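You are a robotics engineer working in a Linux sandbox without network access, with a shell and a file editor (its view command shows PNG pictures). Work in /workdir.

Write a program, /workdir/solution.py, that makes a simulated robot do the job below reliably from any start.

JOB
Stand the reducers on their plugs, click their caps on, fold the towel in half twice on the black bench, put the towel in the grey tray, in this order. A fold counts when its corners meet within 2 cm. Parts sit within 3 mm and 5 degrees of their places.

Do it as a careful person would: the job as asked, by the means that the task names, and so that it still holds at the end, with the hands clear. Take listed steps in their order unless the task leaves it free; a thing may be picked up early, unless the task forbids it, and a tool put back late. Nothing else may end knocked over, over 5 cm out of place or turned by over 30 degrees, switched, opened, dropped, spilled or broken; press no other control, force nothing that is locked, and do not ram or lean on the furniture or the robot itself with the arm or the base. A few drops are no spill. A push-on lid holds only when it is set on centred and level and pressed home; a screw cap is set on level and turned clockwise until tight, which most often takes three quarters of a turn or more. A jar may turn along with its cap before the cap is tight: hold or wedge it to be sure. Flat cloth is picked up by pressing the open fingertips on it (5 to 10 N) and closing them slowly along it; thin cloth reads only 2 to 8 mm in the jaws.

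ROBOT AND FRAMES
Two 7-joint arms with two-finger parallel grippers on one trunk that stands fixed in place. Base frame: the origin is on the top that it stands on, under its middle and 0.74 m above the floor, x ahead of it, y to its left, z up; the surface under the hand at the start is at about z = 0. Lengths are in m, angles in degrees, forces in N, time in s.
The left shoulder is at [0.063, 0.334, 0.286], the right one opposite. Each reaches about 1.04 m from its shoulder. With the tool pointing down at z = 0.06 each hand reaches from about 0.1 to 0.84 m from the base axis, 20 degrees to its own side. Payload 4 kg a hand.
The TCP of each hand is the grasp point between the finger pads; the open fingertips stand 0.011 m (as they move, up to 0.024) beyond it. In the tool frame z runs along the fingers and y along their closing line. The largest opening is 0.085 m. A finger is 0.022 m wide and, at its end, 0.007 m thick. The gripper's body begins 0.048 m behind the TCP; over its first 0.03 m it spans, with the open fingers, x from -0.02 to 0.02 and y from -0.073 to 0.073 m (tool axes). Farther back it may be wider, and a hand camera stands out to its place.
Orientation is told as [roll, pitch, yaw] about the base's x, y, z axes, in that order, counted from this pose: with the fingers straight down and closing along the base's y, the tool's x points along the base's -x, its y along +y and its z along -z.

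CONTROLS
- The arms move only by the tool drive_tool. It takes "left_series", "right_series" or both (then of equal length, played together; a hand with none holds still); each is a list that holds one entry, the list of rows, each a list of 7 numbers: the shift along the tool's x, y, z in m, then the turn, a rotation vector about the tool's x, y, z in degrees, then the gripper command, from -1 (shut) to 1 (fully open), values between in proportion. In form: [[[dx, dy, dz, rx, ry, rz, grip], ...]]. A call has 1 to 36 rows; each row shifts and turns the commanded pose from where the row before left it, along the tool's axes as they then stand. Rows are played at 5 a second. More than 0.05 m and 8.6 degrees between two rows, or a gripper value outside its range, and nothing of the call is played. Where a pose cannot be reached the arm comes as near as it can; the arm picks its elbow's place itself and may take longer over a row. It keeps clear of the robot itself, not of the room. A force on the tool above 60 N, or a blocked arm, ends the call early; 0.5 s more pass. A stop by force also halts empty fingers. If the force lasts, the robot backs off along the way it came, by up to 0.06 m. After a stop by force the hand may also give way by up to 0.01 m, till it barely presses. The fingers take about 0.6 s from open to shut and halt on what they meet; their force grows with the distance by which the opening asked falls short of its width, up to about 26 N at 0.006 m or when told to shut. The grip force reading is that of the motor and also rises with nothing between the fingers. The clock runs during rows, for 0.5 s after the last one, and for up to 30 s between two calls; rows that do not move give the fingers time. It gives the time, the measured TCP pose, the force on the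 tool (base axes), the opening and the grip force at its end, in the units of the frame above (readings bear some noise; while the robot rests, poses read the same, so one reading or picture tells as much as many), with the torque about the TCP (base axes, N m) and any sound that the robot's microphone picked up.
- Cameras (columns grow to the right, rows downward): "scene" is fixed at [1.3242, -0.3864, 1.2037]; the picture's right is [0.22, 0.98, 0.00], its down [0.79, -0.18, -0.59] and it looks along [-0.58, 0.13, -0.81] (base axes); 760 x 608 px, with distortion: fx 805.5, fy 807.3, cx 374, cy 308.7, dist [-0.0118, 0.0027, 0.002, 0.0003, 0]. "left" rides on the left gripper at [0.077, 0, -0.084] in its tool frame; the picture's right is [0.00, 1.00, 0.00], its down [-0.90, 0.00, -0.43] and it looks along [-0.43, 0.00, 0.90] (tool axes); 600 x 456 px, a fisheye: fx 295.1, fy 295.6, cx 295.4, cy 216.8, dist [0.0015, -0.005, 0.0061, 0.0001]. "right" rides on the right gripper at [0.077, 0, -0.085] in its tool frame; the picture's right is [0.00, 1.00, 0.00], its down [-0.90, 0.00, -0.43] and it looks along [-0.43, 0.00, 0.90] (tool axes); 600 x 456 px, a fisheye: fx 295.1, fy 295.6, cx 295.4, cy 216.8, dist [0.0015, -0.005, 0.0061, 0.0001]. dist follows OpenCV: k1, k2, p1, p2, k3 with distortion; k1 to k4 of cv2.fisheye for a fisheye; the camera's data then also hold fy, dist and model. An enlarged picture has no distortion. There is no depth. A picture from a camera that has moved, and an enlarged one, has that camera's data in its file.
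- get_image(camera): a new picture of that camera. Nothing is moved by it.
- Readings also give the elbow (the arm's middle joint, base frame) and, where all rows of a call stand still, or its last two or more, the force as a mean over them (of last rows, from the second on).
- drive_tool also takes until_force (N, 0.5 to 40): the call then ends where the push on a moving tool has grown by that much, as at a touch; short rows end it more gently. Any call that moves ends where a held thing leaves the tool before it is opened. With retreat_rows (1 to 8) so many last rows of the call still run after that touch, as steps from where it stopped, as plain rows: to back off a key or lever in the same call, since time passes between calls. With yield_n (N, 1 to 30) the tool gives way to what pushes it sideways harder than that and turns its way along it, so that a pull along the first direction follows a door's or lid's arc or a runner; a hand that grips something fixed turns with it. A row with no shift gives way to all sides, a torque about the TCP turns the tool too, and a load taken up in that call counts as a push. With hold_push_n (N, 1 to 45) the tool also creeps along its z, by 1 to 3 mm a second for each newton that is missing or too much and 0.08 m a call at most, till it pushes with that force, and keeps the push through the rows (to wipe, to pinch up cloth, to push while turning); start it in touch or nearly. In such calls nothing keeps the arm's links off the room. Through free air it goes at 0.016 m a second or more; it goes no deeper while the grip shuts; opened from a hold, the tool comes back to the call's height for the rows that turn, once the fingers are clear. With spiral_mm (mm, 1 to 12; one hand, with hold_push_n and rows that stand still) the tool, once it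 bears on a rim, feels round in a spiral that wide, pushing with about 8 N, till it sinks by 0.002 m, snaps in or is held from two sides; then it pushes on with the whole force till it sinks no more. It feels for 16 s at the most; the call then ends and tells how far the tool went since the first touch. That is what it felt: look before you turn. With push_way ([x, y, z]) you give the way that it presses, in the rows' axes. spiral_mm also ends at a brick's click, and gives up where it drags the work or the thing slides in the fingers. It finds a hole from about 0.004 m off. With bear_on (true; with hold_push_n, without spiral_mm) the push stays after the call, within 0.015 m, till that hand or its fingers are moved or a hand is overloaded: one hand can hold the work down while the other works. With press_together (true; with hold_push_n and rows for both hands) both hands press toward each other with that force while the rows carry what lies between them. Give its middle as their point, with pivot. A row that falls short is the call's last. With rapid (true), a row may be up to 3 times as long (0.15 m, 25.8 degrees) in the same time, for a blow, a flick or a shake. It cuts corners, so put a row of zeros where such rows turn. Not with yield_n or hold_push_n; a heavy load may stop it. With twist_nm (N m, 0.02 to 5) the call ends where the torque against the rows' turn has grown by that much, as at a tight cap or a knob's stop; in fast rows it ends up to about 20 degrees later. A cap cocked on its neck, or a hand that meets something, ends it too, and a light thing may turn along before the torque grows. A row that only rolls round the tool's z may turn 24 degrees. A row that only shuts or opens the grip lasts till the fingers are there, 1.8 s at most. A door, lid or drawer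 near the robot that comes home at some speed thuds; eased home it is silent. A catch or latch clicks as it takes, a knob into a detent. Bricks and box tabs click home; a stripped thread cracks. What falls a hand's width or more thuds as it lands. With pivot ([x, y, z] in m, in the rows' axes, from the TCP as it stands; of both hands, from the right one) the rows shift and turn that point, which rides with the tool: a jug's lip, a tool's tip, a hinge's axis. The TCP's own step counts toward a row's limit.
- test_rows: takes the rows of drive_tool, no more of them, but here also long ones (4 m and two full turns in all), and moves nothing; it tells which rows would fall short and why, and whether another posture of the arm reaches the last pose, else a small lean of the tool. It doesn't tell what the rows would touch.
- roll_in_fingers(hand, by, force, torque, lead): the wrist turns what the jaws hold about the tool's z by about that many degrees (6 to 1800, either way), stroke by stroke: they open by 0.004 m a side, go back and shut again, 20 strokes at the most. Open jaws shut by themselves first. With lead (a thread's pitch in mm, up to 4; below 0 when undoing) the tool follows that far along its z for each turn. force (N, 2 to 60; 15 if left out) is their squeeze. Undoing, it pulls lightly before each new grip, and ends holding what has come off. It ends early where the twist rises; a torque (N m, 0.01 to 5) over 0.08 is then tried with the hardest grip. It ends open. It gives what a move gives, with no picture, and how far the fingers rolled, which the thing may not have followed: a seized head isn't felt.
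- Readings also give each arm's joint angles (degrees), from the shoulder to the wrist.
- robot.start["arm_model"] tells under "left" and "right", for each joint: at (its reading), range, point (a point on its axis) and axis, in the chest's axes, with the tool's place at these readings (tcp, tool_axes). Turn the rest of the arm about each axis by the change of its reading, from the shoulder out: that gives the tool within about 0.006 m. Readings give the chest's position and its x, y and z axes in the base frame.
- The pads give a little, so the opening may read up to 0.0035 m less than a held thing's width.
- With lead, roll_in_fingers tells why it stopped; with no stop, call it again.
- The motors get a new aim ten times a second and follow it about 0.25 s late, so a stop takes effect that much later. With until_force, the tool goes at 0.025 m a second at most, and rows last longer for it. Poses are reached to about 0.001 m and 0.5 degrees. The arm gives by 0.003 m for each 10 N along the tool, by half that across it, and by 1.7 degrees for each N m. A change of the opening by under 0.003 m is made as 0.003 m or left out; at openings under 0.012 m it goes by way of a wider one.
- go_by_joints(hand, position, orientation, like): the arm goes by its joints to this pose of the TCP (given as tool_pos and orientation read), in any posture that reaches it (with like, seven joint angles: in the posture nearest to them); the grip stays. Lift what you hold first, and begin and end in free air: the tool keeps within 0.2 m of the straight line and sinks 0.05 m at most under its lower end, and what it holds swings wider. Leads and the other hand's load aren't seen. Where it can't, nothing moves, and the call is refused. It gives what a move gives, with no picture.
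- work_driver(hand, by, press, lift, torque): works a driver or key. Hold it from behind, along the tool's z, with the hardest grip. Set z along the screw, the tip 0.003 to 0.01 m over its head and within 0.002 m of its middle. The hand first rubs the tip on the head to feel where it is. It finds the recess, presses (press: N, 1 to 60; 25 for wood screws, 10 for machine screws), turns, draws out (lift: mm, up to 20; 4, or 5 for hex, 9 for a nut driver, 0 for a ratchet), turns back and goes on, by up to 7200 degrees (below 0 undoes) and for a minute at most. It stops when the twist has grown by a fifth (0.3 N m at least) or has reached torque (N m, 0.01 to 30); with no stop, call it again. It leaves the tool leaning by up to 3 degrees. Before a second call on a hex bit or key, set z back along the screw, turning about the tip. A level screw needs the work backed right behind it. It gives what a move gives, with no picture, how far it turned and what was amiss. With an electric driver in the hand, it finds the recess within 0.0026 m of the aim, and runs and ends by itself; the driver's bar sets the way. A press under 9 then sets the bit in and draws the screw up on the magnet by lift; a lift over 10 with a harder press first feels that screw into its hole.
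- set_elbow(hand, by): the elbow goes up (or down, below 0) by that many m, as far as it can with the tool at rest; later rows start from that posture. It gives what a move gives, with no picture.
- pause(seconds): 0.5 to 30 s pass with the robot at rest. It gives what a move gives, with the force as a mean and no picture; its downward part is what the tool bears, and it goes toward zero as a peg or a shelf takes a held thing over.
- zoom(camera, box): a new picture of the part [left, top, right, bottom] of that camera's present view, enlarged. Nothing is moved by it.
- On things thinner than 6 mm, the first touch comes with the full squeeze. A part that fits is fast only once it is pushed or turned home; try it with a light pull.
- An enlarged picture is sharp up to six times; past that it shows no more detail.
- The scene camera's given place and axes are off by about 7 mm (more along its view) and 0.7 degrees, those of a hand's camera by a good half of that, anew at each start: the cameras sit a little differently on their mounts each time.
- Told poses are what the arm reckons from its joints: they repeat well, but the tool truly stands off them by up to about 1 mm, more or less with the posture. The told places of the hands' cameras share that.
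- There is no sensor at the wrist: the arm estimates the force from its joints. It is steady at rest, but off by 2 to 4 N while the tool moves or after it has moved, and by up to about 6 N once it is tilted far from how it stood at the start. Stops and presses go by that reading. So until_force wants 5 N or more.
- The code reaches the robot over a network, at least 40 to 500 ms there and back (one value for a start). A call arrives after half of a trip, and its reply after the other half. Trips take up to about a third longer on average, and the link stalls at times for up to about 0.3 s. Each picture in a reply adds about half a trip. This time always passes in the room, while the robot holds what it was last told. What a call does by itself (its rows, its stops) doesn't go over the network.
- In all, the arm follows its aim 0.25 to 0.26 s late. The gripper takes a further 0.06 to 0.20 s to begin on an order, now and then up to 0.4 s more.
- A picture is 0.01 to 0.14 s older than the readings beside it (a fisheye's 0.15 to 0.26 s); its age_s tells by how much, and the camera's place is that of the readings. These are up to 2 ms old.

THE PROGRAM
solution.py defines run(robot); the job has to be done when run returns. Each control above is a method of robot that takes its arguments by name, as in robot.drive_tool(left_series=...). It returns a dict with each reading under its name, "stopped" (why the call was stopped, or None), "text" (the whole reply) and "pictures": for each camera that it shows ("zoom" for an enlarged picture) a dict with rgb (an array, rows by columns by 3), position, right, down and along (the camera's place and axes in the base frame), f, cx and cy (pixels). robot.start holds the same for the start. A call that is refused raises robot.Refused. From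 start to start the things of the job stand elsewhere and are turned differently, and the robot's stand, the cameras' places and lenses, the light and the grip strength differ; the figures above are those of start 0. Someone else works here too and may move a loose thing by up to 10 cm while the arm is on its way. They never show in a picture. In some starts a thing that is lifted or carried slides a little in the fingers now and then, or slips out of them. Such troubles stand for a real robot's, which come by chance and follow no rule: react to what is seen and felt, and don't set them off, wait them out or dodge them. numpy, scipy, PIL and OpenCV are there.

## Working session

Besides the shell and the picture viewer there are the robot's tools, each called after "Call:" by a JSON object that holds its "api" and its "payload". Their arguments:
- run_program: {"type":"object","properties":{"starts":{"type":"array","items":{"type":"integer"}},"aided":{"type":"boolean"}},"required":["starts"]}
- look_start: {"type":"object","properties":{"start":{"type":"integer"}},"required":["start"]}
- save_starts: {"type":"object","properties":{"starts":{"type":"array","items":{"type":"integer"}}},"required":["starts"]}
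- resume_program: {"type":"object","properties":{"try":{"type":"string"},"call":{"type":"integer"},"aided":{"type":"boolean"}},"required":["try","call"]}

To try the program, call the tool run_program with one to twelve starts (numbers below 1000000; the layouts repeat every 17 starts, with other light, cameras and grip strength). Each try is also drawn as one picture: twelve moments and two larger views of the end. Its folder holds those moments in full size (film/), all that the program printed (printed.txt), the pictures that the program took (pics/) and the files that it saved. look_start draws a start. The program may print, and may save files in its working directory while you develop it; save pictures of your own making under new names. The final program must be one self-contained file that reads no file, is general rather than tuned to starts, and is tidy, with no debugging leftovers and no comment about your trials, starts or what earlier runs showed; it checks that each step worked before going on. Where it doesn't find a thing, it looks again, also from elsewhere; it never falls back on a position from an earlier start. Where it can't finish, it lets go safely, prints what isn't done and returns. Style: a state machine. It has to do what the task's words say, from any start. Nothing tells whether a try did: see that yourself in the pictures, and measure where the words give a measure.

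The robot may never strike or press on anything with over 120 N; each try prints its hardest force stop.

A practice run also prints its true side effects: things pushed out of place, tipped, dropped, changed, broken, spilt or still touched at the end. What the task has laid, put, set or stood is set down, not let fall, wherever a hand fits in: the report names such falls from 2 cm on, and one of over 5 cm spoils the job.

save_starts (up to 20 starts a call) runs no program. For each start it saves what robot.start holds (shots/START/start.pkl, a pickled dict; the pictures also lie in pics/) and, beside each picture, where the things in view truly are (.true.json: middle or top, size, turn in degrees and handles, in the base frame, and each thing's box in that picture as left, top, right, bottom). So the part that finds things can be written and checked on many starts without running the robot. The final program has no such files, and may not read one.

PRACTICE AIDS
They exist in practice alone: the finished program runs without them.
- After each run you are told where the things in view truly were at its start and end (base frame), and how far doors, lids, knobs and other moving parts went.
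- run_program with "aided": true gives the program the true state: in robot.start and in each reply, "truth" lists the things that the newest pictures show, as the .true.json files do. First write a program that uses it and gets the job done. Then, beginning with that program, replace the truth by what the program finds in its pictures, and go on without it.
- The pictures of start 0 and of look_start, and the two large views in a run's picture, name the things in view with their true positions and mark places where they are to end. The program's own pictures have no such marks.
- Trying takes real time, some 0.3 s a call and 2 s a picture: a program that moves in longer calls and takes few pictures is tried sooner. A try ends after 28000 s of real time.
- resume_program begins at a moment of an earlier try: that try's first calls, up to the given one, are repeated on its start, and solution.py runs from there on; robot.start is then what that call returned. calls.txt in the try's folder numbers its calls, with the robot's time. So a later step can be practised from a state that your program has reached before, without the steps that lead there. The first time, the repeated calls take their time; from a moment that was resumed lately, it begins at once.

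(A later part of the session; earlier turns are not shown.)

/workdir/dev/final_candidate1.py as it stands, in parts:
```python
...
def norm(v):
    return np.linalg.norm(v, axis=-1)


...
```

Call:
{"api": "run_program", "payload": {"starts": [200,201,202,203,204,205,206,207,208,209], "aided": false}}

```text
start 200: the program ran to its end; ended at 2223 s after 1085 calls; force stops 0; side effects: none; picture: runs/102_start200/film.png
truly, at the start (base frame, m): large reducer middle [0.842, -0.524, 0.023], turned 90.0 degrees; large reducer middle [0.721, -0.386, 0.023], turned 147.0 degrees; large reducer middle [0.656, -0.306, 0.023], turned -63.0 degrees; small reducer middle [0.776, -0.288, 0.02], turned -124.0 degrees; small reducer middle [0.767, -0.46, 0.02], turned 59.0 degrees; small reducer middle [0.494, -0.168, 0.02], turned -166.0 degrees; red dust cap middle [0.428, -0.035, 0.006], turned -162.0 degrees; red dust cap middle [0.564, -0.239, 0.006], turned -158.0 degrees; red dust cap middle [0.394, -0.358, 0.006], turned 83.0 degrees; yellow dust cap middle [0.632, -0.204, 0.006], turned 150.0 degrees; yellow dust cap middle [0.531, -0.038, 0.006], turned -85.0 degrees; yellow dust cap middle [0.475, -0.235, 0.006], turned 41.0 degrees; towel middle [0.29, -0.171, 0.022], its own corners [[0.358, -0.247, 0.006], [0.266, -0.261, 0.001], [0.274, -0.228, 0.034], [0.297, -0.058, 0.001]], 24% lying open; black bench top [0.305, -0.26, 0.0], turned 135.0 degrees; towel tray top [0.185, 0.146, 0.004], turned 133.0 degrees; fittings leaflet middle [0.356, -0.592, 0.133], turned 124.0 degrees
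truly, at the end (base frame, m): large reducer middle [0.611, -0.52, 0.035], turned 77.0 degrees; large reducer middle [0.558, -0.467, 0.035], turned 141.0 degrees; large reducer middle [0.505, -0.415, 0.035], turned -60.0 degrees; small reducer middle [0.662, -0.469, 0.032], turned -126.0 degrees; small reducer middle [0.61, -0.417, 0.032], turned 68.0 degrees; small reducer middle [0.556, -0.363, 0.032], turned 177.0 degrees; red dust cap middle [0.611, -0.52, 0.054], turned -169.0 degrees; red dust cap middle [0.505, -0.415, 0.054], turned 173.0 degrees; red dust cap middle [0.558, -0.468, 0.055], turned 64.0 degrees; yellow dust cap middle [0.61, -0.417, 0.049], turned 151.0 degrees; yellow dust cap middle [0.662, -0.469, 0.049], turned -85.0 degrees; yellow dust cap middle [0.556, -0.363, 0.049], turned 40.0 degrees; towel middle [0.415, -0.176, 0.002], its own corners [[0.391, 0.065, 0.001], [0.618, -0.093, 0.001], [0.44, -0.416, 0.001], [0.206, -0.264, 0.009]], 98% lying open; black bench top [0.305, -0.26, 0.0], turned 135.0 degrees; towel tray top [0.185, 0.146, 0.004], turned 133.0 degrees; fittings leaflet middle [0.356, -0.592, 0.133], turned 124.0 degrees
fetch: the large reducer is no longer where it was
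Not done: 2 folds to make, 1 towel to put in the tray.

start 201: the program ran to its end; ended at 2218 s after 1094 calls; force stops 0; side effects: none; picture: runs/102_start201/film.png
truly, at the start (base frame, m): large reducer middle [0.748, -0.422, 0.023], turned -65.0 degrees; large reducer middle [0.683, -0.338, 0.023], turned 138.0 degrees; large reducer middle [0.487, -0.025, 0.023], turned -48.0 degrees; small reducer middle [0.884, -0.457, 0.02], turned 41.0 degrees; small reducer middle [0.819, -0.338, 0.02], turned -59.0 degrees; small reducer middle [0.403, -0.279, 0.02], turned -115.0 degrees; red dust cap middle [0.497, -0.245, 0.006], turned 111.0 degrees; red dust cap middle [0.625, -0.272, 0.006], turned -162.0 degrees; red dust cap middle [0.576, -0.195, 0.006], turned -77.0 degrees; yellow dust cap middle [0.703, -0.227, 0.006], turned 106.0 degrees; yellow dust cap middle [0.539, -0.081, 0.006], turned -114.0 degrees; yellow dust cap middle [0.463, -0.321, 0.006], turned -56.0 degrees; towel middle [0.316, -0.113, 0.021], its own corners [[0.396, -0.181, 0.009], [0.31, -0.22, 0.001], [0.275, -0.141, 0.037], [0.31, 0.001, 0.001]], 26% lying open; black bench top [0.305, -0.26, 0.0], turned 135.0 degrees; fittings leaflet middle [0.389, -0.552, 0.133], turned 144.0 degrees
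truly, at the end (base frame, m): large reducer middle [0.558, -0.467, 0.035], turned -88.0 degrees; large reducer middle [0.506, -0.414, 0.035], turned 143.0 degrees; large reducer middle [0.61, -0.521, 0.035], turned -52.0 degrees; small reducer middle [0.661, -0.47, 0.032], turned 66.0 degrees; small reducer middle [0.609, -0.417, 0.032], turned -52.0 degrees; small reducer middle [0.557, -0.363, 0.032], turned -98.0 degrees; red dust cap middle [0.61, -0.521, 0.054], turned 79.0 degrees; red dust cap middle [0.506, -0.414, 0.054], turned -155.0 degrees; red dust cap middle [0.558, -0.467, 0.054], turned -77.0 degrees; yellow dust cap middle [0.557, -0.363, 0.049], turned 108.0 degrees; yellow dust cap middle [0.661, -0.47, 0.049], turned -116.0 degrees; yellow dust cap middle [0.609, -0.417, 0.049], turned -23.0 degrees; towel middle [0.394, -0.192, 0.002], its own corners [[0.229, -0.362, 0.024], [0.177, -0.091, 0.004], [0.552, -0.015, 0.014], [0.602, -0.292, 0.019]], 100% lying open; black bench top [0.305, -0.26, 0.0], turned 135.0 degrees; towel tray top [0.156, 0.117, 0.004], turned 132.0 degrees; fittings leaflet middle [0.389, -0.552, 0.133], turned 144.0 degrees
lay_by_neighbour: the towel has slipped out of the fingers
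lay_by_diagonal: the towel has slipped out of the fingers
Not done: 2 folds to make, 1 towel to put in the tray.

start 202: the program ran to its end; ended at 775 s after 459 calls; force stops 0; side effects: none; picture: runs/102_start202/film.png
truly, at the start (base frame, m): large reducer middle [0.803, -0.463, 0.023], turned 163.0 degrees; large reducer middle [0.477, -0.065, 0.023], turned -34.0 degrees; large reducer middle [0.604, -0.265, 0.023], turned -137.0 degrees; small reducer middle [0.689, -0.344, 0.02], turned 172.0 degrees; small reducer middle [0.73, -0.429, 0.02], turned 52.0 degrees; small reducer middle [0.751, -0.224, 0.02], turned 89.0 degrees; red dust cap middle [0.67, -0.179, 0.006], turned -53.0 degrees; red dust cap middle [0.404, -0.257, 0.006], turned 170.0 degrees; red dust cap middle [0.596, -0.077, 0.006], turned -154.0 degrees; yellow dust cap middle [0.492, -0.296, 0.006], turned 64.0 degrees; yellow dust cap middle [0.469, -0.183, 0.006], turned -160.0 degrees; yellow dust cap middle [0.439, 0.014, 0.006], turned -68.0 degrees; towel middle [0.315, -0.174, 0.024], its own corners [[0.394, -0.224, 0.009], [0.325, -0.27, 0.001], [0.318, -0.232, 0.042], [0.305, -0.05, 0.001]], 21% lying open; black bench top [0.305, -0.26, 0.0], turned 135.0 degrees; towel tray top [0.178, 0.16, 0.004], turned 141.0 degrees; fittings leaflet middle [0.318, -0.573, 0.133], turned 128.0 degrees
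truly, at the end (base frame, m): large reducer middle [0.612, -0.521, 0.035], turned 162.0 degrees; large reducer middle [0.558, -0.467, 0.035], turned -95.0 degrees; large reducer middle [0.505, -0.414, 0.035], turned -140.0 degrees; small reducer middle [0.556, -0.363, 0.032], turned -176.0 degrees; small reducer middle [0.61, -0.416, 0.032], turned 28.0 degrees; small reducer middle [0.662, -0.47, 0.032], turned 90.0 degrees; red dust cap middle [0.505, -0.414, 0.054], turned -56.0 degrees; red dust cap middle [0.612, -0.521, 0.054], turned -154.0 degrees; red dust cap middle [0.558, -0.467, 0.054], turned -157.0 degrees; yellow dust cap middle [0.61, -0.416, 0.049], turned 103.0 degrees; yellow dust cap middle [0.556, -0.363, 0.049], turned -161.0 degrees; yellow dust cap middle [0.662, -0.47, 0.049], turned -71.0 degrees; towel middle [0.178, 0.175, 0.009], its own corners [[0.233, 0.076, 0.011], [0.24, 0.075, 0.005], [0.25, 0.083, 0.005], [0.238, 0.077, 0.012]], 26% lying open; black bench top [0.305, -0.26, 0.0], turned 135.0 degrees; towel tray top [0.178, 0.16, 0.004], turned 141.0 degrees; fittings leaflet middle [0.318, -0.573, 0.133], turned 128.0 degrees
fetch: the large reducer is no longer where it was
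Done: reducers stood, caps clicked on, towel folded twice and in the tray.

start 203: the program ran to its end; ended at 975 s after 474 calls; force stops 0; side effects: none; picture: runs/102_start203/film.png
truly, at the start (base frame, m): large reducer middle [0.915, -0.415, 0.023], turned 113.0 degrees; large reducer middle [0.712, -0.352, 0.023], turned 41.0 degrees; large reducer middle [0.755, -0.267, 0.023], turned -131.0 degrees; small reducer middle [0.874, -0.313, 0.02], turned 153.0 degrees; small reducer middle [0.821, -0.226, 0.02], turned -88.0 degrees; small reducer middle [0.721, -0.135, 0.02], turned 121.0 degrees; red dust cap middle [0.677, -0.196, 0.006], turned -62.0 degrees; red dust cap middle [0.485, -0.305, 0.006], turned -17.0 degrees; red dust cap middle [0.58, -0.266, 0.006], turned 121.0 degrees; yellow dust cap middle [0.573, -0.166, 0.006], turned -16.0 degrees; yellow dust cap middle [0.632, -0.085, 0.006], turned -112.0 degrees; yellow dust cap middle [0.48, -0.012, 0.006], turned 82.0 degrees; towel middle [0.385, -0.14, 0.025], its own corners [[0.456, -0.205, 0.002], [0.378, -0.244, 0.001], [0.396, -0.186, 0.025], [0.366, -0.037, 0.001]], 24% lying open; black bench top [0.376, -0.26, 0.0], turned 135.0 degrees; towel tray top [0.218, 0.137, 0.004], turned 151.0 degrees; fittings leaflet middle [0.419, -0.617, 0.133], turned 139.0 degrees
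truly, at the end (base frame, m): large reducer middle [0.681, -0.52, 0.035], turned 72.0 degrees; large reducer middle [0.576, -0.414, 0.035], turned 34.0 degrees; large reducer middle [0.629, -0.468, 0.035], turned -168.0 degrees; small reducer middle [0.733, -0.47, 0.032], turned 156.0 degrees; small reducer middle [0.68, -0.416, 0.032], turned -89.0 degrees; small reducer middle [0.626, -0.363, 0.032], turned 112.0 degrees; red dust cap middle [0.629, -0.468, 0.054], turned -65.0 degrees; red dust cap middle [0.576, -0.414, 0.054], turned -15.0 degrees; red dust cap middle [0.681, -0.52, 0.054], turned 144.0 degrees; yellow dust cap middle [0.626, -0.363, 0.049], turned -16.0 degrees; yellow dust cap middle [0.733, -0.47, 0.049], turned -111.0 degrees; yellow dust cap middle [0.68, -0.416, 0.049], turned 82.0 degrees; towel middle [0.218, 0.117, 0.008], its own corners [[0.287, 0.03, 0.016], [0.293, 0.029, 0.005], [0.293, 0.029, 0.007], [0.283, 0.025, 0.014]], 27% lying open; black bench top [0.376, -0.26, 0.0], turned 135.0 degrees; towel tray top [0.218, 0.137, 0.004], turned 151.0 degrees; fittings leaflet middle [0.419, -0.617, 0.133], turned 139.0 degrees
fit: the large reducer has slipped out
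Done: reducers stood, caps clicked on, towel folded twice and in the tray.

start 204: the program ran to its end; ended at 1067 s after 590 calls; force stops 0; side effects: none; picture: runs/102_start204/film.png
truly, at the start (base frame, m): large reducer middle [0.805, -0.401, 0.023], turned -83.0 degrees; large reducer middle [0.718, -0.228, 0.023], turned -55.0 degrees; large reducer middle [0.387, -0.254, 0.023], turned -158.0 degrees; small reducer middle [0.684, -0.306, 0.02], turned 96.0 degrees; small reducer middle [0.812, -0.285, 0.02], turned -21.0 degrees; small reducer middle [0.52, 0.029, 0.02], turned -91.0 degrees; red dust cap middle [0.512, -0.146, 0.006], turned -63.0 degrees; red dust cap middle [0.616, -0.102, 0.006], turned 61.0 degrees; red dust cap middle [0.555, -0.222, 0.006], turned 106.0 degrees; yellow dust cap middle [0.495, -0.305, 0.006], turned 42.0 degrees; yellow dust cap middle [0.421, 0.016, 0.006], turned 32.0 degrees; yellow dust cap middle [0.446, 0.079, 0.006], turned 170.0 degrees; towel middle [0.345, -0.087, 0.021], its own corners [[0.435, -0.16, 0.01], [0.35, -0.189, 0.001], [0.306, -0.098, 0.023], [0.37, 0.016, 0.001]], 27% lying open; black bench top [0.341, -0.225, 0.0], turned 135.0 degrees; towel tray top [0.153, 0.121, 0.004], turned 139.0 degrees; fittings leaflet middle [0.32, -0.529, 0.133], turned 127.0 degrees
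truly, at the end (base frame, m): large reducer middle [0.647, -0.485, 0.035], turned -92.0 degrees; large reducer middle [0.54, -0.38, 0.035], turned -67.0 degrees; large reducer middle [0.594, -0.432, 0.035], turned -152.0 degrees; small reducer middle [0.591, -0.328, 0.032], turned 93.0 degrees; small reducer middle [0.697, -0.434, 0.032], turned -19.0 degrees; small reducer middle [0.644, -0.38, 0.032], turned -96.0 degrees; red dust cap middle [0.647, -0.485, 0.054], turned -24.0 degrees; red dust cap middle [0.594, -0.432, 0.054], turned 57.0 degrees; red dust cap middle [0.54, -0.38, 0.054], turned 125.0 degrees; yellow dust cap middle [0.591, -0.328, 0.049], turned 90.0 degrees; yellow dust cap middle [0.697, -0.434, 0.049], turned 24.0 degrees; yellow dust cap middle [0.644, -0.38, 0.049], turned 134.0 degrees; towel middle [0.166, 0.126, 0.008], its own corners [[0.229, 0.033, 0.009], [0.233, 0.032, 0.005], [0.239, 0.039, 0.005], [0.23, 0.038, 0.018]], 27% lying open; black bench top [0.341, -0.225, 0.0], turned 135.0 degrees; towel tray top [0.153, 0.121, 0.004], turned 139.0 degrees; fittings leaflet middle [0.32, -0.529, 0.133], turned 127.0 degrees
fit: the red cap has slipped out
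fetch: the red cap is no longer where it was
Done: reducers stood, caps clicked on, towel folded twice and in the tray.

start 205: the program ran to its end; ended at 981 s after 565 calls; force stops 0; side effects: none; picture: runs/102_start205/film.png
truly, at the start (base frame, m): large reducer middle [0.919, -0.383, 0.023], turned 167.0 degrees; large reducer middle [0.763, -0.408, 0.023], turned -86.0 degrees; large reducer middle [0.711, -0.279, 0.023], turned 152.0 degrees; small reducer middle [0.845, -0.304, 0.02], turned -171.0 degrees; small reducer middle [0.821, -0.53, 0.02], turned 50.0 degrees; small reducer middle [0.766, -0.215, 0.02], turned -1.0 degrees; red dust cap middle [0.618, -0.243, 0.006], turned 142.0 degrees; red dust cap middle [0.638, -0.123, 0.006], turned -48.0 degrees; red dust cap middle [0.502, -0.314, 0.006], turned -46.0 degrees; yellow dust cap middle [0.463, -0.251, 0.006], turned -55.0 degrees; yellow dust cap middle [0.492, -0.057, 0.006], turned 88.0 degrees; yellow dust cap middle [0.571, -0.158, 0.006], turned 57.0 degrees; towel middle [0.381, -0.154, 0.027], its own corners [[0.456, -0.217, 0.001], [0.369, -0.261, 0.001], [0.374, -0.218, 0.033], [0.412, -0.032, 0.001]], 22% lying open; black bench top [0.376, -0.26, 0.0], turned 135.0 degrees; towel tray top [0.229, 0.1, 0.004], turned 139.0 degrees; fittings leaflet middle [0.471, -0.613, 0.133], turned 149.0 degrees
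truly, at the end (base frame, m): large reducer middle [0.681, -0.52, 0.035], turned 123.0 degrees; large reducer middle [0.629, -0.467, 0.035], turned -86.0 degrees; large reducer middle [0.576, -0.414, 0.035], turned 146.0 degrees; small reducer middle [0.732, -0.47, 0.032], turned -162.0 degrees; small reducer middle [0.68, -0.417, 0.032], turned 72.0 degrees; small reducer middle [0.626, -0.363, 0.032], turned 1.0 degrees; red dust cap middle [0.629, -0.467, 0.054], turned 142.0 degrees; red dust cap middle [0.681, -0.52, 0.054], turned -55.0 degrees; red dust cap middle [0.576, -0.414, 0.054], turned -12.0 degrees; yellow dust cap middle [0.732, -0.47, 0.049], turned -18.0 degrees; yellow dust cap middle [0.68, -0.417, 0.049], turned 85.0 degrees; yellow dust cap middle [0.626, -0.363, 0.049], turned 57.0 degrees; towel middle [0.225, 0.094, 0.008], its own corners [[0.326, 0.055, 0.022], [0.341, 0.071, 0.01], [0.337, 0.055, 0.005], [0.335, 0.051, 0.008]], 27% lying open; black bench top [0.376, -0.26, 0.0], turned 135.0 degrees; towel tray top [0.229, 0.1, 0.004], turned 139.0 degrees; fittings leaflet middle [0.471, -0.613, 0.133], turned 149.0 degrees
Done: reducers stood, caps clicked on, towel folded twice and in the tray.

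start 206: the program ran to its end; ended at 1412 s after 704 calls; force stops 0; side effects: none; picture: runs/102_start206/film.png
truly, at the start (base frame, m): large reducer middle [0.432, -0.819, 0.023], turned 161.0 degrees; large reducer middle [0.419, -0.666, 0.023], turned 109.0 degrees; large reducer middle [0.509, -0.626, 0.023], turned 140.0 degrees; small reducer middle [0.515, -0.716, 0.02], turned 73.0 degrees; small reducer middle [0.28, -0.871, 0.02], turned 113.0 degrees; small reducer middle [0.468, -0.353, 0.02], turned 176.0 degrees; red dust cap middle [0.412, -0.55, 0.006], turned 81.0 degrees; red dust cap middle [0.482, -0.451, 0.006], turned -28.0 degrees; red dust cap middle [0.259, -0.486, 0.006], turned -171.0 degrees; yellow dust cap middle [0.464, -0.183, 0.006], turned -160.0 degrees; yellow dust cap middle [0.523, -0.52, 0.006], turned -168.0 degrees; yellow dust cap middle [0.325, -0.4, 0.006], turned -142.0 degrees; towel middle [0.225, -0.264, 0.02], its own corners [[0.233, -0.366, 0.004], [0.154, -0.35, 0.001], [0.197, -0.264, 0.032], [0.272, -0.164, 0.001]], 25% lying open; black bench top [0.182, -0.35, 0.0], turned 90.0 degrees; towel tray top [0.298, 0.062, 0.004], turned 116.0 degrees; grey tray middle [0.298, 0.062, 0.013], turned 116.0 degrees
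truly, at the end (base frame, m): large reducer middle [0.213, -0.6, 0.035], turned 165.0 degrees; large reducer middle [0.215, -0.675, 0.035], turned 78.0 degrees; large reducer middle [0.214, -0.751, 0.035], turned 141.0 degrees; small reducer middle [0.287, -0.675, 0.032], turned 71.0 degrees; small reducer middle [0.287, -0.6, 0.032], turned 117.0 degrees; small reducer middle [0.286, -0.751, 0.032], turned 170.0 degrees; red dust cap middle [0.213, -0.6, 0.054], turned 79.0 degrees; red dust cap middle [0.215, -0.675, 0.054], turned -33.0 degrees; red dust cap middle [0.214, -0.751, 0.054], turned -168.0 degrees; yellow dust cap middle [0.287, -0.675, 0.049], turned -177.0 degrees; yellow dust cap middle [0.287, -0.6, 0.049], turned -163.0 degrees; yellow dust cap middle [0.286, -0.751, 0.049], turned -146.0 degrees; towel middle [0.294, 0.084, 0.01], its own corners [[0.391, 0.032, 0.008], [0.39, 0.029, 0.005], [0.391, 0.029, 0.007], [0.374, 0.038, 0.008]], 24% lying open; black bench top [0.182, -0.35, 0.0], turned 90.0 degrees; towel tray top [0.298, 0.062, 0.004], turned 116.0 degrees
fold: the towel has slipped out of the fingers
Done: reducers stood, caps clicked on, towel folded twice and in the tray.

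start 207: the program ran to its end; ended at 2128 s after 1018 calls; force stops 0; side effects: none; picture: runs/102_start207/film.png
truly, at the start (base frame, m): large reducer middle [0.396, -0.897, 0.023], turned -111.0 degrees; large reducer middle [0.381, -0.7, 0.023], turned 53.0 degrees; large reducer middle [0.381, -0.6, 0.023], turned -117.0 degrees; small reducer middle [0.383, -0.493, 0.02], turned -81.0 degrees; small reducer middle [0.457, -0.688, 0.02], turned 83.0 degrees; small reducer middle [0.459, -0.463, 0.02], turned -87.0 degrees; red dust cap middle [0.474, -0.544, 0.006], turned 6.0 degrees; red dust cap middle [0.381, -0.794, 0.006], turned -37.0 degrees; red dust cap middle [0.186, -0.447, 0.006], turned -90.0 degrees; yellow dust cap middle [0.525, -0.701, 0.006], turned 49.0 degrees; yellow dust cap middle [0.435, -0.294, 0.006], turned 99.0 degrees; yellow dust cap middle [0.31, -0.49, 0.006], turned -26.0 degrees; towel middle [0.259, -0.266, 0.024], its own corners [[0.273, -0.362, 0.005], [0.185, -0.32, 0.001], [0.225, -0.287, 0.043], [0.323, -0.181, 0.001]], 23% lying open; black bench top [0.182, -0.35, 0.0], turned 90.0 degrees; towel tray top [0.271, 0.064, 0.004], turned 82.0 degrees; fittings leaflet middle [-0.006, -0.629, 0.133], turned 73.0 degrees
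truly, at the end (base frame, m): large reducer middle [0.214, -0.751, 0.035], turned -113.0 degrees; large reducer middle [0.214, -0.675, 0.035], turned 7.0 degrees; large reducer middle [0.214, -0.601, 0.035], turned -122.0 degrees; small reducer middle [0.286, -0.675, 0.032], turned -104.0 degrees; small reducer middle [0.285, -0.6, 0.032], turned 77.0 degrees; small reducer middle [0.285, -0.749, 0.032], turned -79.0 degrees; red dust cap middle [0.214, -0.675, 0.054], turned 5.0 degrees; red dust cap middle [0.214, -0.601, 0.054], turned -33.0 degrees; red dust cap middle [0.214, -0.751, 0.054], turned -111.0 degrees; yellow dust cap middle [0.285, -0.6, 0.049], turned 43.0 degrees; yellow dust cap middle [0.286, -0.675, 0.049], turned 96.0 degrees; yellow dust cap middle [0.285, -0.749, 0.049], turned -19.0 degrees; towel middle [0.269, 0.067, 0.008], its own corners [[0.341, -0.024, 0.007], [0.343, -0.017, 0.012], [0.33, -0.032, 0.008], [0.334, -0.032, 0.008]], 27% lying open; black bench top [0.182, -0.35, 0.0], turned 90.0 degrees; towel tray top [0.271, 0.064, 0.004], turned 82.0 degrees
fit: the small reducer has slipped out
fold: the fingers get no hold of the towel
lay_by_neighbour: the towel has slipped out of the fingers
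Done: reducers stood, caps clicked on, towel folded twice and in the tray.

start 208: the program ran to its end; ended at 1505 s after 691 calls; force stops 0; side effects: none; picture: runs/102_start208/film.png
truly, at the start (base frame, m): large reducer middle [0.485, -0.706, 0.023], turned -88.0 degrees; large reducer middle [0.343, -0.394, 0.023], turned -88.0 degrees; large reducer middle [0.354, -0.932, 0.023], turned -69.0 degrees; small reducer middle [0.378, -0.805, 0.02], turned 57.0 degrees; small reducer middle [0.465, -0.438, 0.02], turned -177.0 degrees; small reducer middle [0.471, -0.812, 0.02], turned -19.0 degrees; red dust cap middle [0.451, -0.515, 0.006], turned 131.0 degrees; red dust cap middle [0.479, -0.602, 0.006], turned 121.0 degrees; red dust cap middle [0.22, -0.42, 0.006], turned 87.0 degrees; yellow dust cap middle [0.37, -0.468, 0.006], turned 37.0 degrees; yellow dust cap middle [0.381, -0.279, 0.006], turned -146.0 degrees; yellow dust cap middle [0.454, -0.373, 0.006], turned -59.0 degrees; towel middle [0.26, -0.267, 0.023], its own corners [[0.268, -0.365, 0.008], [0.173, -0.339, 0.001], [0.266, -0.29, 0.039], [0.34, -0.172, 0.004]], 23% lying open; black bench top [0.182, -0.35, 0.0], turned 90.0 degrees; towel tray top [0.295, 0.031, 0.004], turned 99.0 degrees; grey tray middle [0.295, 0.031, 0.013], turned 99.0 degrees
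truly, at the end (base frame, m): large reducer middle [0.215, -0.6, 0.035], turned -91.0 degrees; large reducer middle [0.214, -0.751, 0.035], turned -103.0 degrees; large reducer middle [0.215, -0.675, 0.035], turned -70.0 degrees; small reducer middle [0.287, -0.6, 0.032], turned 56.0 degrees; small reducer middle [0.285, -0.75, 0.032], turned -179.0 degrees; small reducer middle [0.287, -0.675, 0.032], turned -18.0 degrees; red dust cap middle [0.215, -0.675, 0.054], turned 127.0 degrees; red dust cap middle [0.215, -0.6, 0.054], turned 117.0 degrees; red dust cap middle [0.214, -0.751, 0.054], turned 68.0 degrees; yellow dust cap middle [0.287, -0.6, 0.049], turned 34.0 degrees; yellow dust cap middle [0.285, -0.75, 0.049], turned -150.0 degrees; yellow dust cap middle [0.287, -0.675, 0.049], turned -66.0 degrees; towel middle [0.29, 0.013, 0.008], its own corners [[0.354, -0.078, 0.026], [0.356, -0.078, 0.015], [0.352, -0.08, 0.021], [0.351, -0.081, 0.025]], 26% lying open; black bench top [0.182, -0.35, 0.0], turned 90.0 degrees; towel tray top [0.295, 0.031, 0.004], turned 99.0 degrees
fetch: the large reducer is no longer where it was
fit: the large reducer has slipped out
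lay_by_neighbour: the towel has slipped out of the fingers
Done: reducers stood, caps clicked on, towel folded twice and in the tray.

start 209: the program ran to its end; ended at 1915 s after 966 calls; force stops 0; side effects: none; picture: runs/102_start209/film.png
truly, at the start (base frame, m): large reducer middle [0.759, -0.291, 0.023], turned 171.0 degrees; large reducer middle [0.892, -0.407, 0.023], turned -35.0 degrees; large reducer middle [0.658, -0.248, 0.023], turned -140.0 degrees; small reducer middle [0.649, -0.346, 0.02], turned -59.0 degrees; small reducer middle [0.53, -0.133, 0.02], turned 175.0 degrees; small reducer middle [0.674, -0.159, 0.02], turned 57.0 degrees; red dust cap middle [0.756, -0.438, 0.006], turned 154.0 degrees; red dust cap middle [0.435, -0.384, 0.006], turned -51.0 degrees; red dust cap middle [0.486, -0.289, 0.006], turned 137.0 degrees; yellow dust cap middle [0.703, -0.383, 0.006], turned -42.0 degrees; yellow dust cap middle [0.326, -0.28, 0.006], turned 29.0 degrees; yellow dust cap middle [0.424, -0.06, 0.006], turned -86.0 degrees; towel middle [0.314, -0.123, 0.021], its own corners [[0.387, -0.198, 0.008], [0.296, -0.216, 0.001], [0.27, -0.134, 0.039], [0.33, -0.026, 0.002]], 27% lying open; black bench top [0.305, -0.26, 0.0], turned 135.0 degrees; towel tray top [0.177, 0.146, 0.004], turned 131.0 degrees; fittings leaflet middle [0.383, -0.584, 0.133], turned 131.0 degrees
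truly, at the end (base frame, m): large reducer middle [0.558, -0.467, 0.035], turned 168.0 degrees; large reducer middle [0.612, -0.521, 0.035], turned -79.0 degrees; large reducer middle [0.505, -0.415, 0.035], turned -166.0 degrees; small reducer middle [0.557, -0.364, 0.032], turned -54.0 degrees; small reducer middle [0.662, -0.469, 0.032], turned 177.0 degrees; small reducer middle [0.609, -0.417, 0.032], turned 55.0 degrees; red dust cap middle [0.612, -0.521, 0.054], turned 159.0 degrees; red dust cap middle [0.558, -0.467, 0.054], turned -37.0 degrees; red dust cap middle [0.505, -0.415, 0.054], turned 158.0 degrees; yellow dust cap middle [0.557, -0.364, 0.049], turned -64.0 degrees; yellow dust cap middle [0.662, -0.469, 0.049], turned 5.0 degrees; yellow dust cap middle [0.609, -0.417, 0.049], turned -87.0 degrees; towel middle [0.154, 0.158, 0.009], its own corners [[0.266, 0.129, 0.01], [0.253, 0.12, 0.01], [0.232, 0.106, 0.014], [0.255, 0.11, 0.013]], 26% lying open; black bench top [0.305, -0.26, 0.0], turned 135.0 degrees; towel tray top [0.171, 0.151, 0.004], turned 131.0 degrees; fittings leaflet middle [0.383, -0.584, 0.133], turned 131.0 degrees
lay_by_diagonal: the towel has slipped out of the fingers
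Done: reducers stood, caps clicked on, towel folded twice and in the tray.
```

```bash
cd /workdir; cmp solution.py dev/final_candidate1.py && echo same; python3 - <<'EOF'
import numpy as np, itertools
C={200:[[0.391,0.065,0.001],[0.618,-0.093,0.001],[0.44,-0.416,0.001],[0.206,-0.264,0.009]],
201:[[0.229,-0.362,0.024],[0.177,-0.091,0.004],[0.552,-0.015,0.014],[0.602,-0.292,0.019]],
202:[[0.233,0.076,0.011],[0.24,0.075,0.005],[0.25,0.083,0.005],[0.238,0.077,0.012]],
203:[[0.287,0.03,0.016],[0.293,0.029,0.005],[0.293,0.029,0.007],[0.283,0.025,0.014]],
204:[[0.229,0.033,0.009],[0.233,0.032,0.005],[0.239,0.039,0.005],[0.23,0.038,0.018]],
205:[[0.326,0.055,0.022],[0.341,0.071,0.01],[0.337,0.055,0.005],[0.335,0.051,0.008]],
206:[[0.391,0.032,0.008],[0.39,0.029,0.005],[0.391,0.029,0.007],[0.374,0.038,0.008]],
207:[[0.341,-0.024,0.007],[0.343,-0.017,0.012],[0.33,-0.032,0.008],[0.334,-0.032,0.008]],
208:[[0.354,-0.078,0.026],[0.356,-0.078,0.015],[0.352,-0.08,0.021],[0.351,-0.081,0.025]],
209:[[0.266,0.129,0.01],[0.253,0.12,0.01],[0.232,0.106,0.014],[0.255,0.11,0.013]]}
for n,c in C.items():
    c=np.array(c)*1e3
    d3={p:np.linalg.norm(c[p[0]]-c[p[1]]) for p in itertools.combinations(range(4),2)}
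    d2={p:np.linalg.norm((c[p[0]]-c[p[1]])[:2]) for p in d3}
    print(n,'max3D %.1f maxH %.1f'%(max(d3.values()),max(d2.values())),{k:round(v) for k,v in d3.items()})
EOF
ls runs/102_start200 runs/102_start200/pics | head -30; head -5 runs/102_start200/calls.txt; ls runs/102_start200/pics | wc -l
```

```text
same
200 max3D 483.5 maxH 483.5 {(0, 1): 277, (0, 2): 483, (0, 3): 378, (1, 2): 369, (1, 3): 446, (2, 3): 279}
201 max3D 474.2 maxH 474.1 {(0, 1): 277, (0, 2): 474, (0, 3): 380, (1, 2): 383, (1, 3): 470, (2, 3): 282}
202 max3D 19.3 maxH 18.4 {(0, 1): 9, (0, 2): 19, (0, 3): 5, (1, 2): 13, (1, 3): 8, (2, 3): 15}
203 max3D 14.0 maxH 10.8 {(0, 1): 13, (0, 2): 11, (0, 3): 7, (1, 2): 2, (1, 3): 14, (2, 3): 13}
204 max3D 15.8 maxH 11.7 {(0, 1): 6, (0, 2): 12, (0, 3): 10, (1, 2): 9, (1, 3): 15, (2, 3): 16}
205 max3D 25.0 maxH 21.9 {(0, 1): 25, (0, 2): 20, (0, 3): 17, (1, 2): 17, (1, 3): 21, (2, 3): 5}
206 max3D 19.3 maxH 19.2 {(0, 1): 4, (0, 2): 3, (0, 3): 18, (1, 2): 2, (1, 3): 19, (2, 3): 19}
207 max3D 20.2 maxH 19.8 {(0, 1): 9, (0, 2): 14, (0, 3): 11, (1, 2): 20, (1, 3): 18, (2, 3): 4}
208 max3D 11.6 maxH 5.8 {(0, 1): 11, (0, 2): 6, (0, 3): 4, (1, 2): 7, (1, 3): 12, (2, 3): 4}
209 max3D 41.2 maxH 41.0 {(0, 1): 16, (0, 2): 41, (0, 3): 22, (1, 2): 26, (1, 3): 11, (2, 3): 23}
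runs/102_start200:
calls.txt
film
film.png
pics
printed.txt
solution.py

runs/102_start200/pics:
000_left.json
000_left.png
000_right.json
000_right.png
000_scene.json
000_scene.png
005_right.json
005_right.png
007_right.json
007_right.png
010_right.json
010_right.png
012_right.json
012_right.png
015_right.json
015_right.png
017_right.json
017_right.png
020_right.json
020_right.png
022_right.json
1 6.6 s drive_tool
2 12.3 s drive_tool
3 12.4 s get_image
4 16.2 s drive_tool
5 16.4 s get_image
324
```

View /workdir/runs/102_start209/film.png

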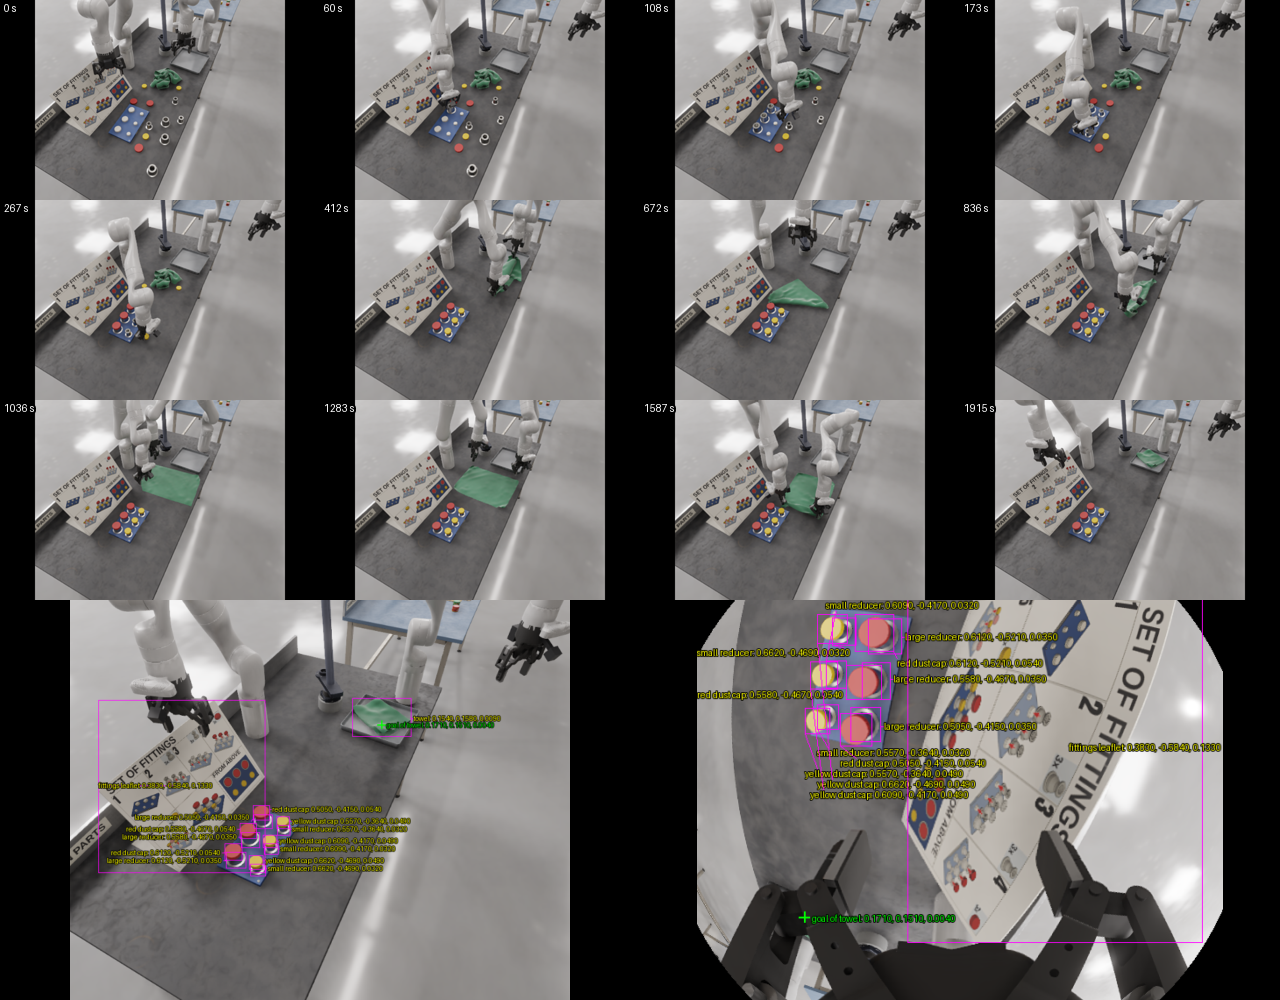

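```bash
cd /workdir; sed -n 12,60p dev/lib.py; cat runs/102_start209/pics/005_right.json; echo; for n in 202 205 209; do ls runs/102_start$n/pics/*.png | xargs -n1 basename | (head -12; echo ...; ) | tr '\n' ' '; ls runs/102_start$n/pics/*.png | xargs -n1 basename | tail -12 | tr '\n' ' '; echo; done; grep -n "def view" -A8 solution.py; grep -n "def calibrate_on_plate" -A28 solution.py; nproc
```

```text
    tool=None if c=='scene' else (np.array(s[c+'_tool_pos']),Rotation.from_euler('xyz',s[c+'_orientation'],degrees=True).as_matrix()@TOOL_DOWN,s[c+'_width'])
    return View(s['pictures'][c],c,tool)
def loadpic(path):
    d = json.load(open(path[:-4] + '.json')); d['rgb'] = np.array(Image.open(path).convert('RGB')); return d
CAMAX=np.array([[0,1,0],[-.903,0,-.43],[-.43,0,.903]])
def fview(path,width=0.085,mount=None):
    p=loadpic(path); c=path[:-4].split('_')[-1]; tool=None
    if c in HANDS:
        M=np.array([p['right'],p['down'],p['along']]); R=M.T@CAMAX; tool=(np.array(p['position'])-R@[.077,0,-.0845],R,width)
    v=View(p,c,tool)
    return v.mount(mount) if mount is not None else v
def sheet(ims,cols,out='/workdir/view/t.png',scale=1):
    ims=[np.dstack([i]*3) if i.ndim==2 else i for i in ims]
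    h=max(i.shape[0] for i in ims); w=max(i.shape[1] for i in ims); rows=(len(ims)+cols-1)//cols
    W=np.zeros((rows*h,cols*w,3),np.uint8)
    for k,i in enumerate(ims): W[k//cols*h:k//cols*h+i.shape[0],k%cols*w:k%cols*w+i.shape[1]]=np.clip(i,0,255)
    if scale!=1: W=cv2.resize(W,None,fx=scale,fy=scale,interpolation=cv2.INTER_AREA)
    Image.fromarray(W).save(out)
{"position": [0.6511, -0.4568, 0.3451], "right": [-0.1996, -0.9799, 0.0036], "down": [-0.8853, 0.1819, 0.4278], "along": [-0.4199, 0.0822, -0.9039], "f": 295.1, "cx": 295.4, "cy": 216.8, "fy": 295.6, "dist": [0.0015, -0.005, 0.0061, 0.0001], "model": "fisheye", "age_s": 0.231}
000_left.png 000_right.png 000_scene.png 005_right.png 007_right.png 010_right.png 012_right.png 015_right.png 017_right.png 020_right.png 024_right.png 036_right.png ... 403_left.png 404_right.png 421_right.png 432_right.png 436_right.png 465_right.png 471_right.png 474_right.png 477_left.png 501_right.png 507_right.png 510_right.png 
000_left.png 000_right.png 000_scene.png 006_right.png 008_right.png 011_right.png 013_right.png 016_right.png 018_right.png 021_right.png 025_right.png 034_right.png ... 529_left.png 530_right.png 547_right.png 558_right.png 562_right.png 590_right.png 597_right.png 599_right.png 602_left.png 616_right.png 619_right.png 621_right.png 
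000_left.png 000_right.png 000_scene.png 005_right.png 007_right.png 010_right.png 012_right.png 015_right.png 017_right.png 020_right.png 022_right.png 034_right.png ... 893_left.png 894_right.png 909_right.png 928_right.png 931_left.png 932_right.png 948_right.png 958_right.png 963_right.png 990_right.png 996_right.png 998_right.png 
897:    def view(self, camera, picture=None):
898-        """A new picture of that camera, or one that was taken with the present readings."""
899-        picture = picture or self.robot.get_image(camera=camera)["pictures"][camera]
900-        tool = (self.place(camera), self.axes(camera), self.width(camera)) if camera in HANDS else None
901-        return View(picture, camera, tool).mount(self.mounts[camera])
902-
903-    def rows(self, tracks, openings):
904-        rows = []
905-        for before, after, opening in zip(tracks[:-1], tracks[1:], openings):
501:def calibrate_on_plate(views, plates):
502-    """The error of a hand camera's mount, the plate's pose and the fit, from views of the plugs from several sides."""
503-    spread = np.array([0.004] * 3 + [0.008] * 3 + [0.01, 0.01, 1.0])
504-    guess, steps = np.r_[np.zeros(6), plates[-1]], np.zeros(9)
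505-
506-    def misses(steps):
507-        values = guess + steps * spread
508-        for view in views:
509-            view.mount(values[:6])
510-        return np.concatenate([e.misses(on_plate(values[6:], e.points)) for e in edges] + [3 * steps])
511-
512-    for reach in (7.0, 3.0, 2.0):
513-        edges = [e for view, plate in zip(views, plates) for e in plug_edges(view, plate, reach)]
514-        steps = least_squares(misses, steps, loss="soft_l1", f_scale=0.6).x
515-        fit = np.sum(np.abs(misses(steps)) < 1.2) / sum(e.sought for e in edges)
516-        values = guess + steps * spread
517-        plates = [values[6:]] * len(views)
518-    return values[:6], values[6:], fit
519-
520-
521-def calibrate_on_parts(view, seen, known):
522-    """The error of a camera's mount, from where its picture shows things whose places are known."""
523-    def middles(parts):
524-        return np.array([at_height(p.place, 0.7 * p.kind.height) for p in parts])
525-
526-    offsets = [k.place - s.place for s in seen for k in known if s.kind == k.kind and norm(k.place - s.place) < 0.07]
527-    if len(offsets) < 3:
528-        return None
529-    shift = max(offsets, key=lambda o: sum(norm(o - other) < 0.012 for other in offsets))
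2
xargs: basename: terminated by signal 13
xargs: basename: terminated by signal 13
xargs: basename: terminated by signal 13
```

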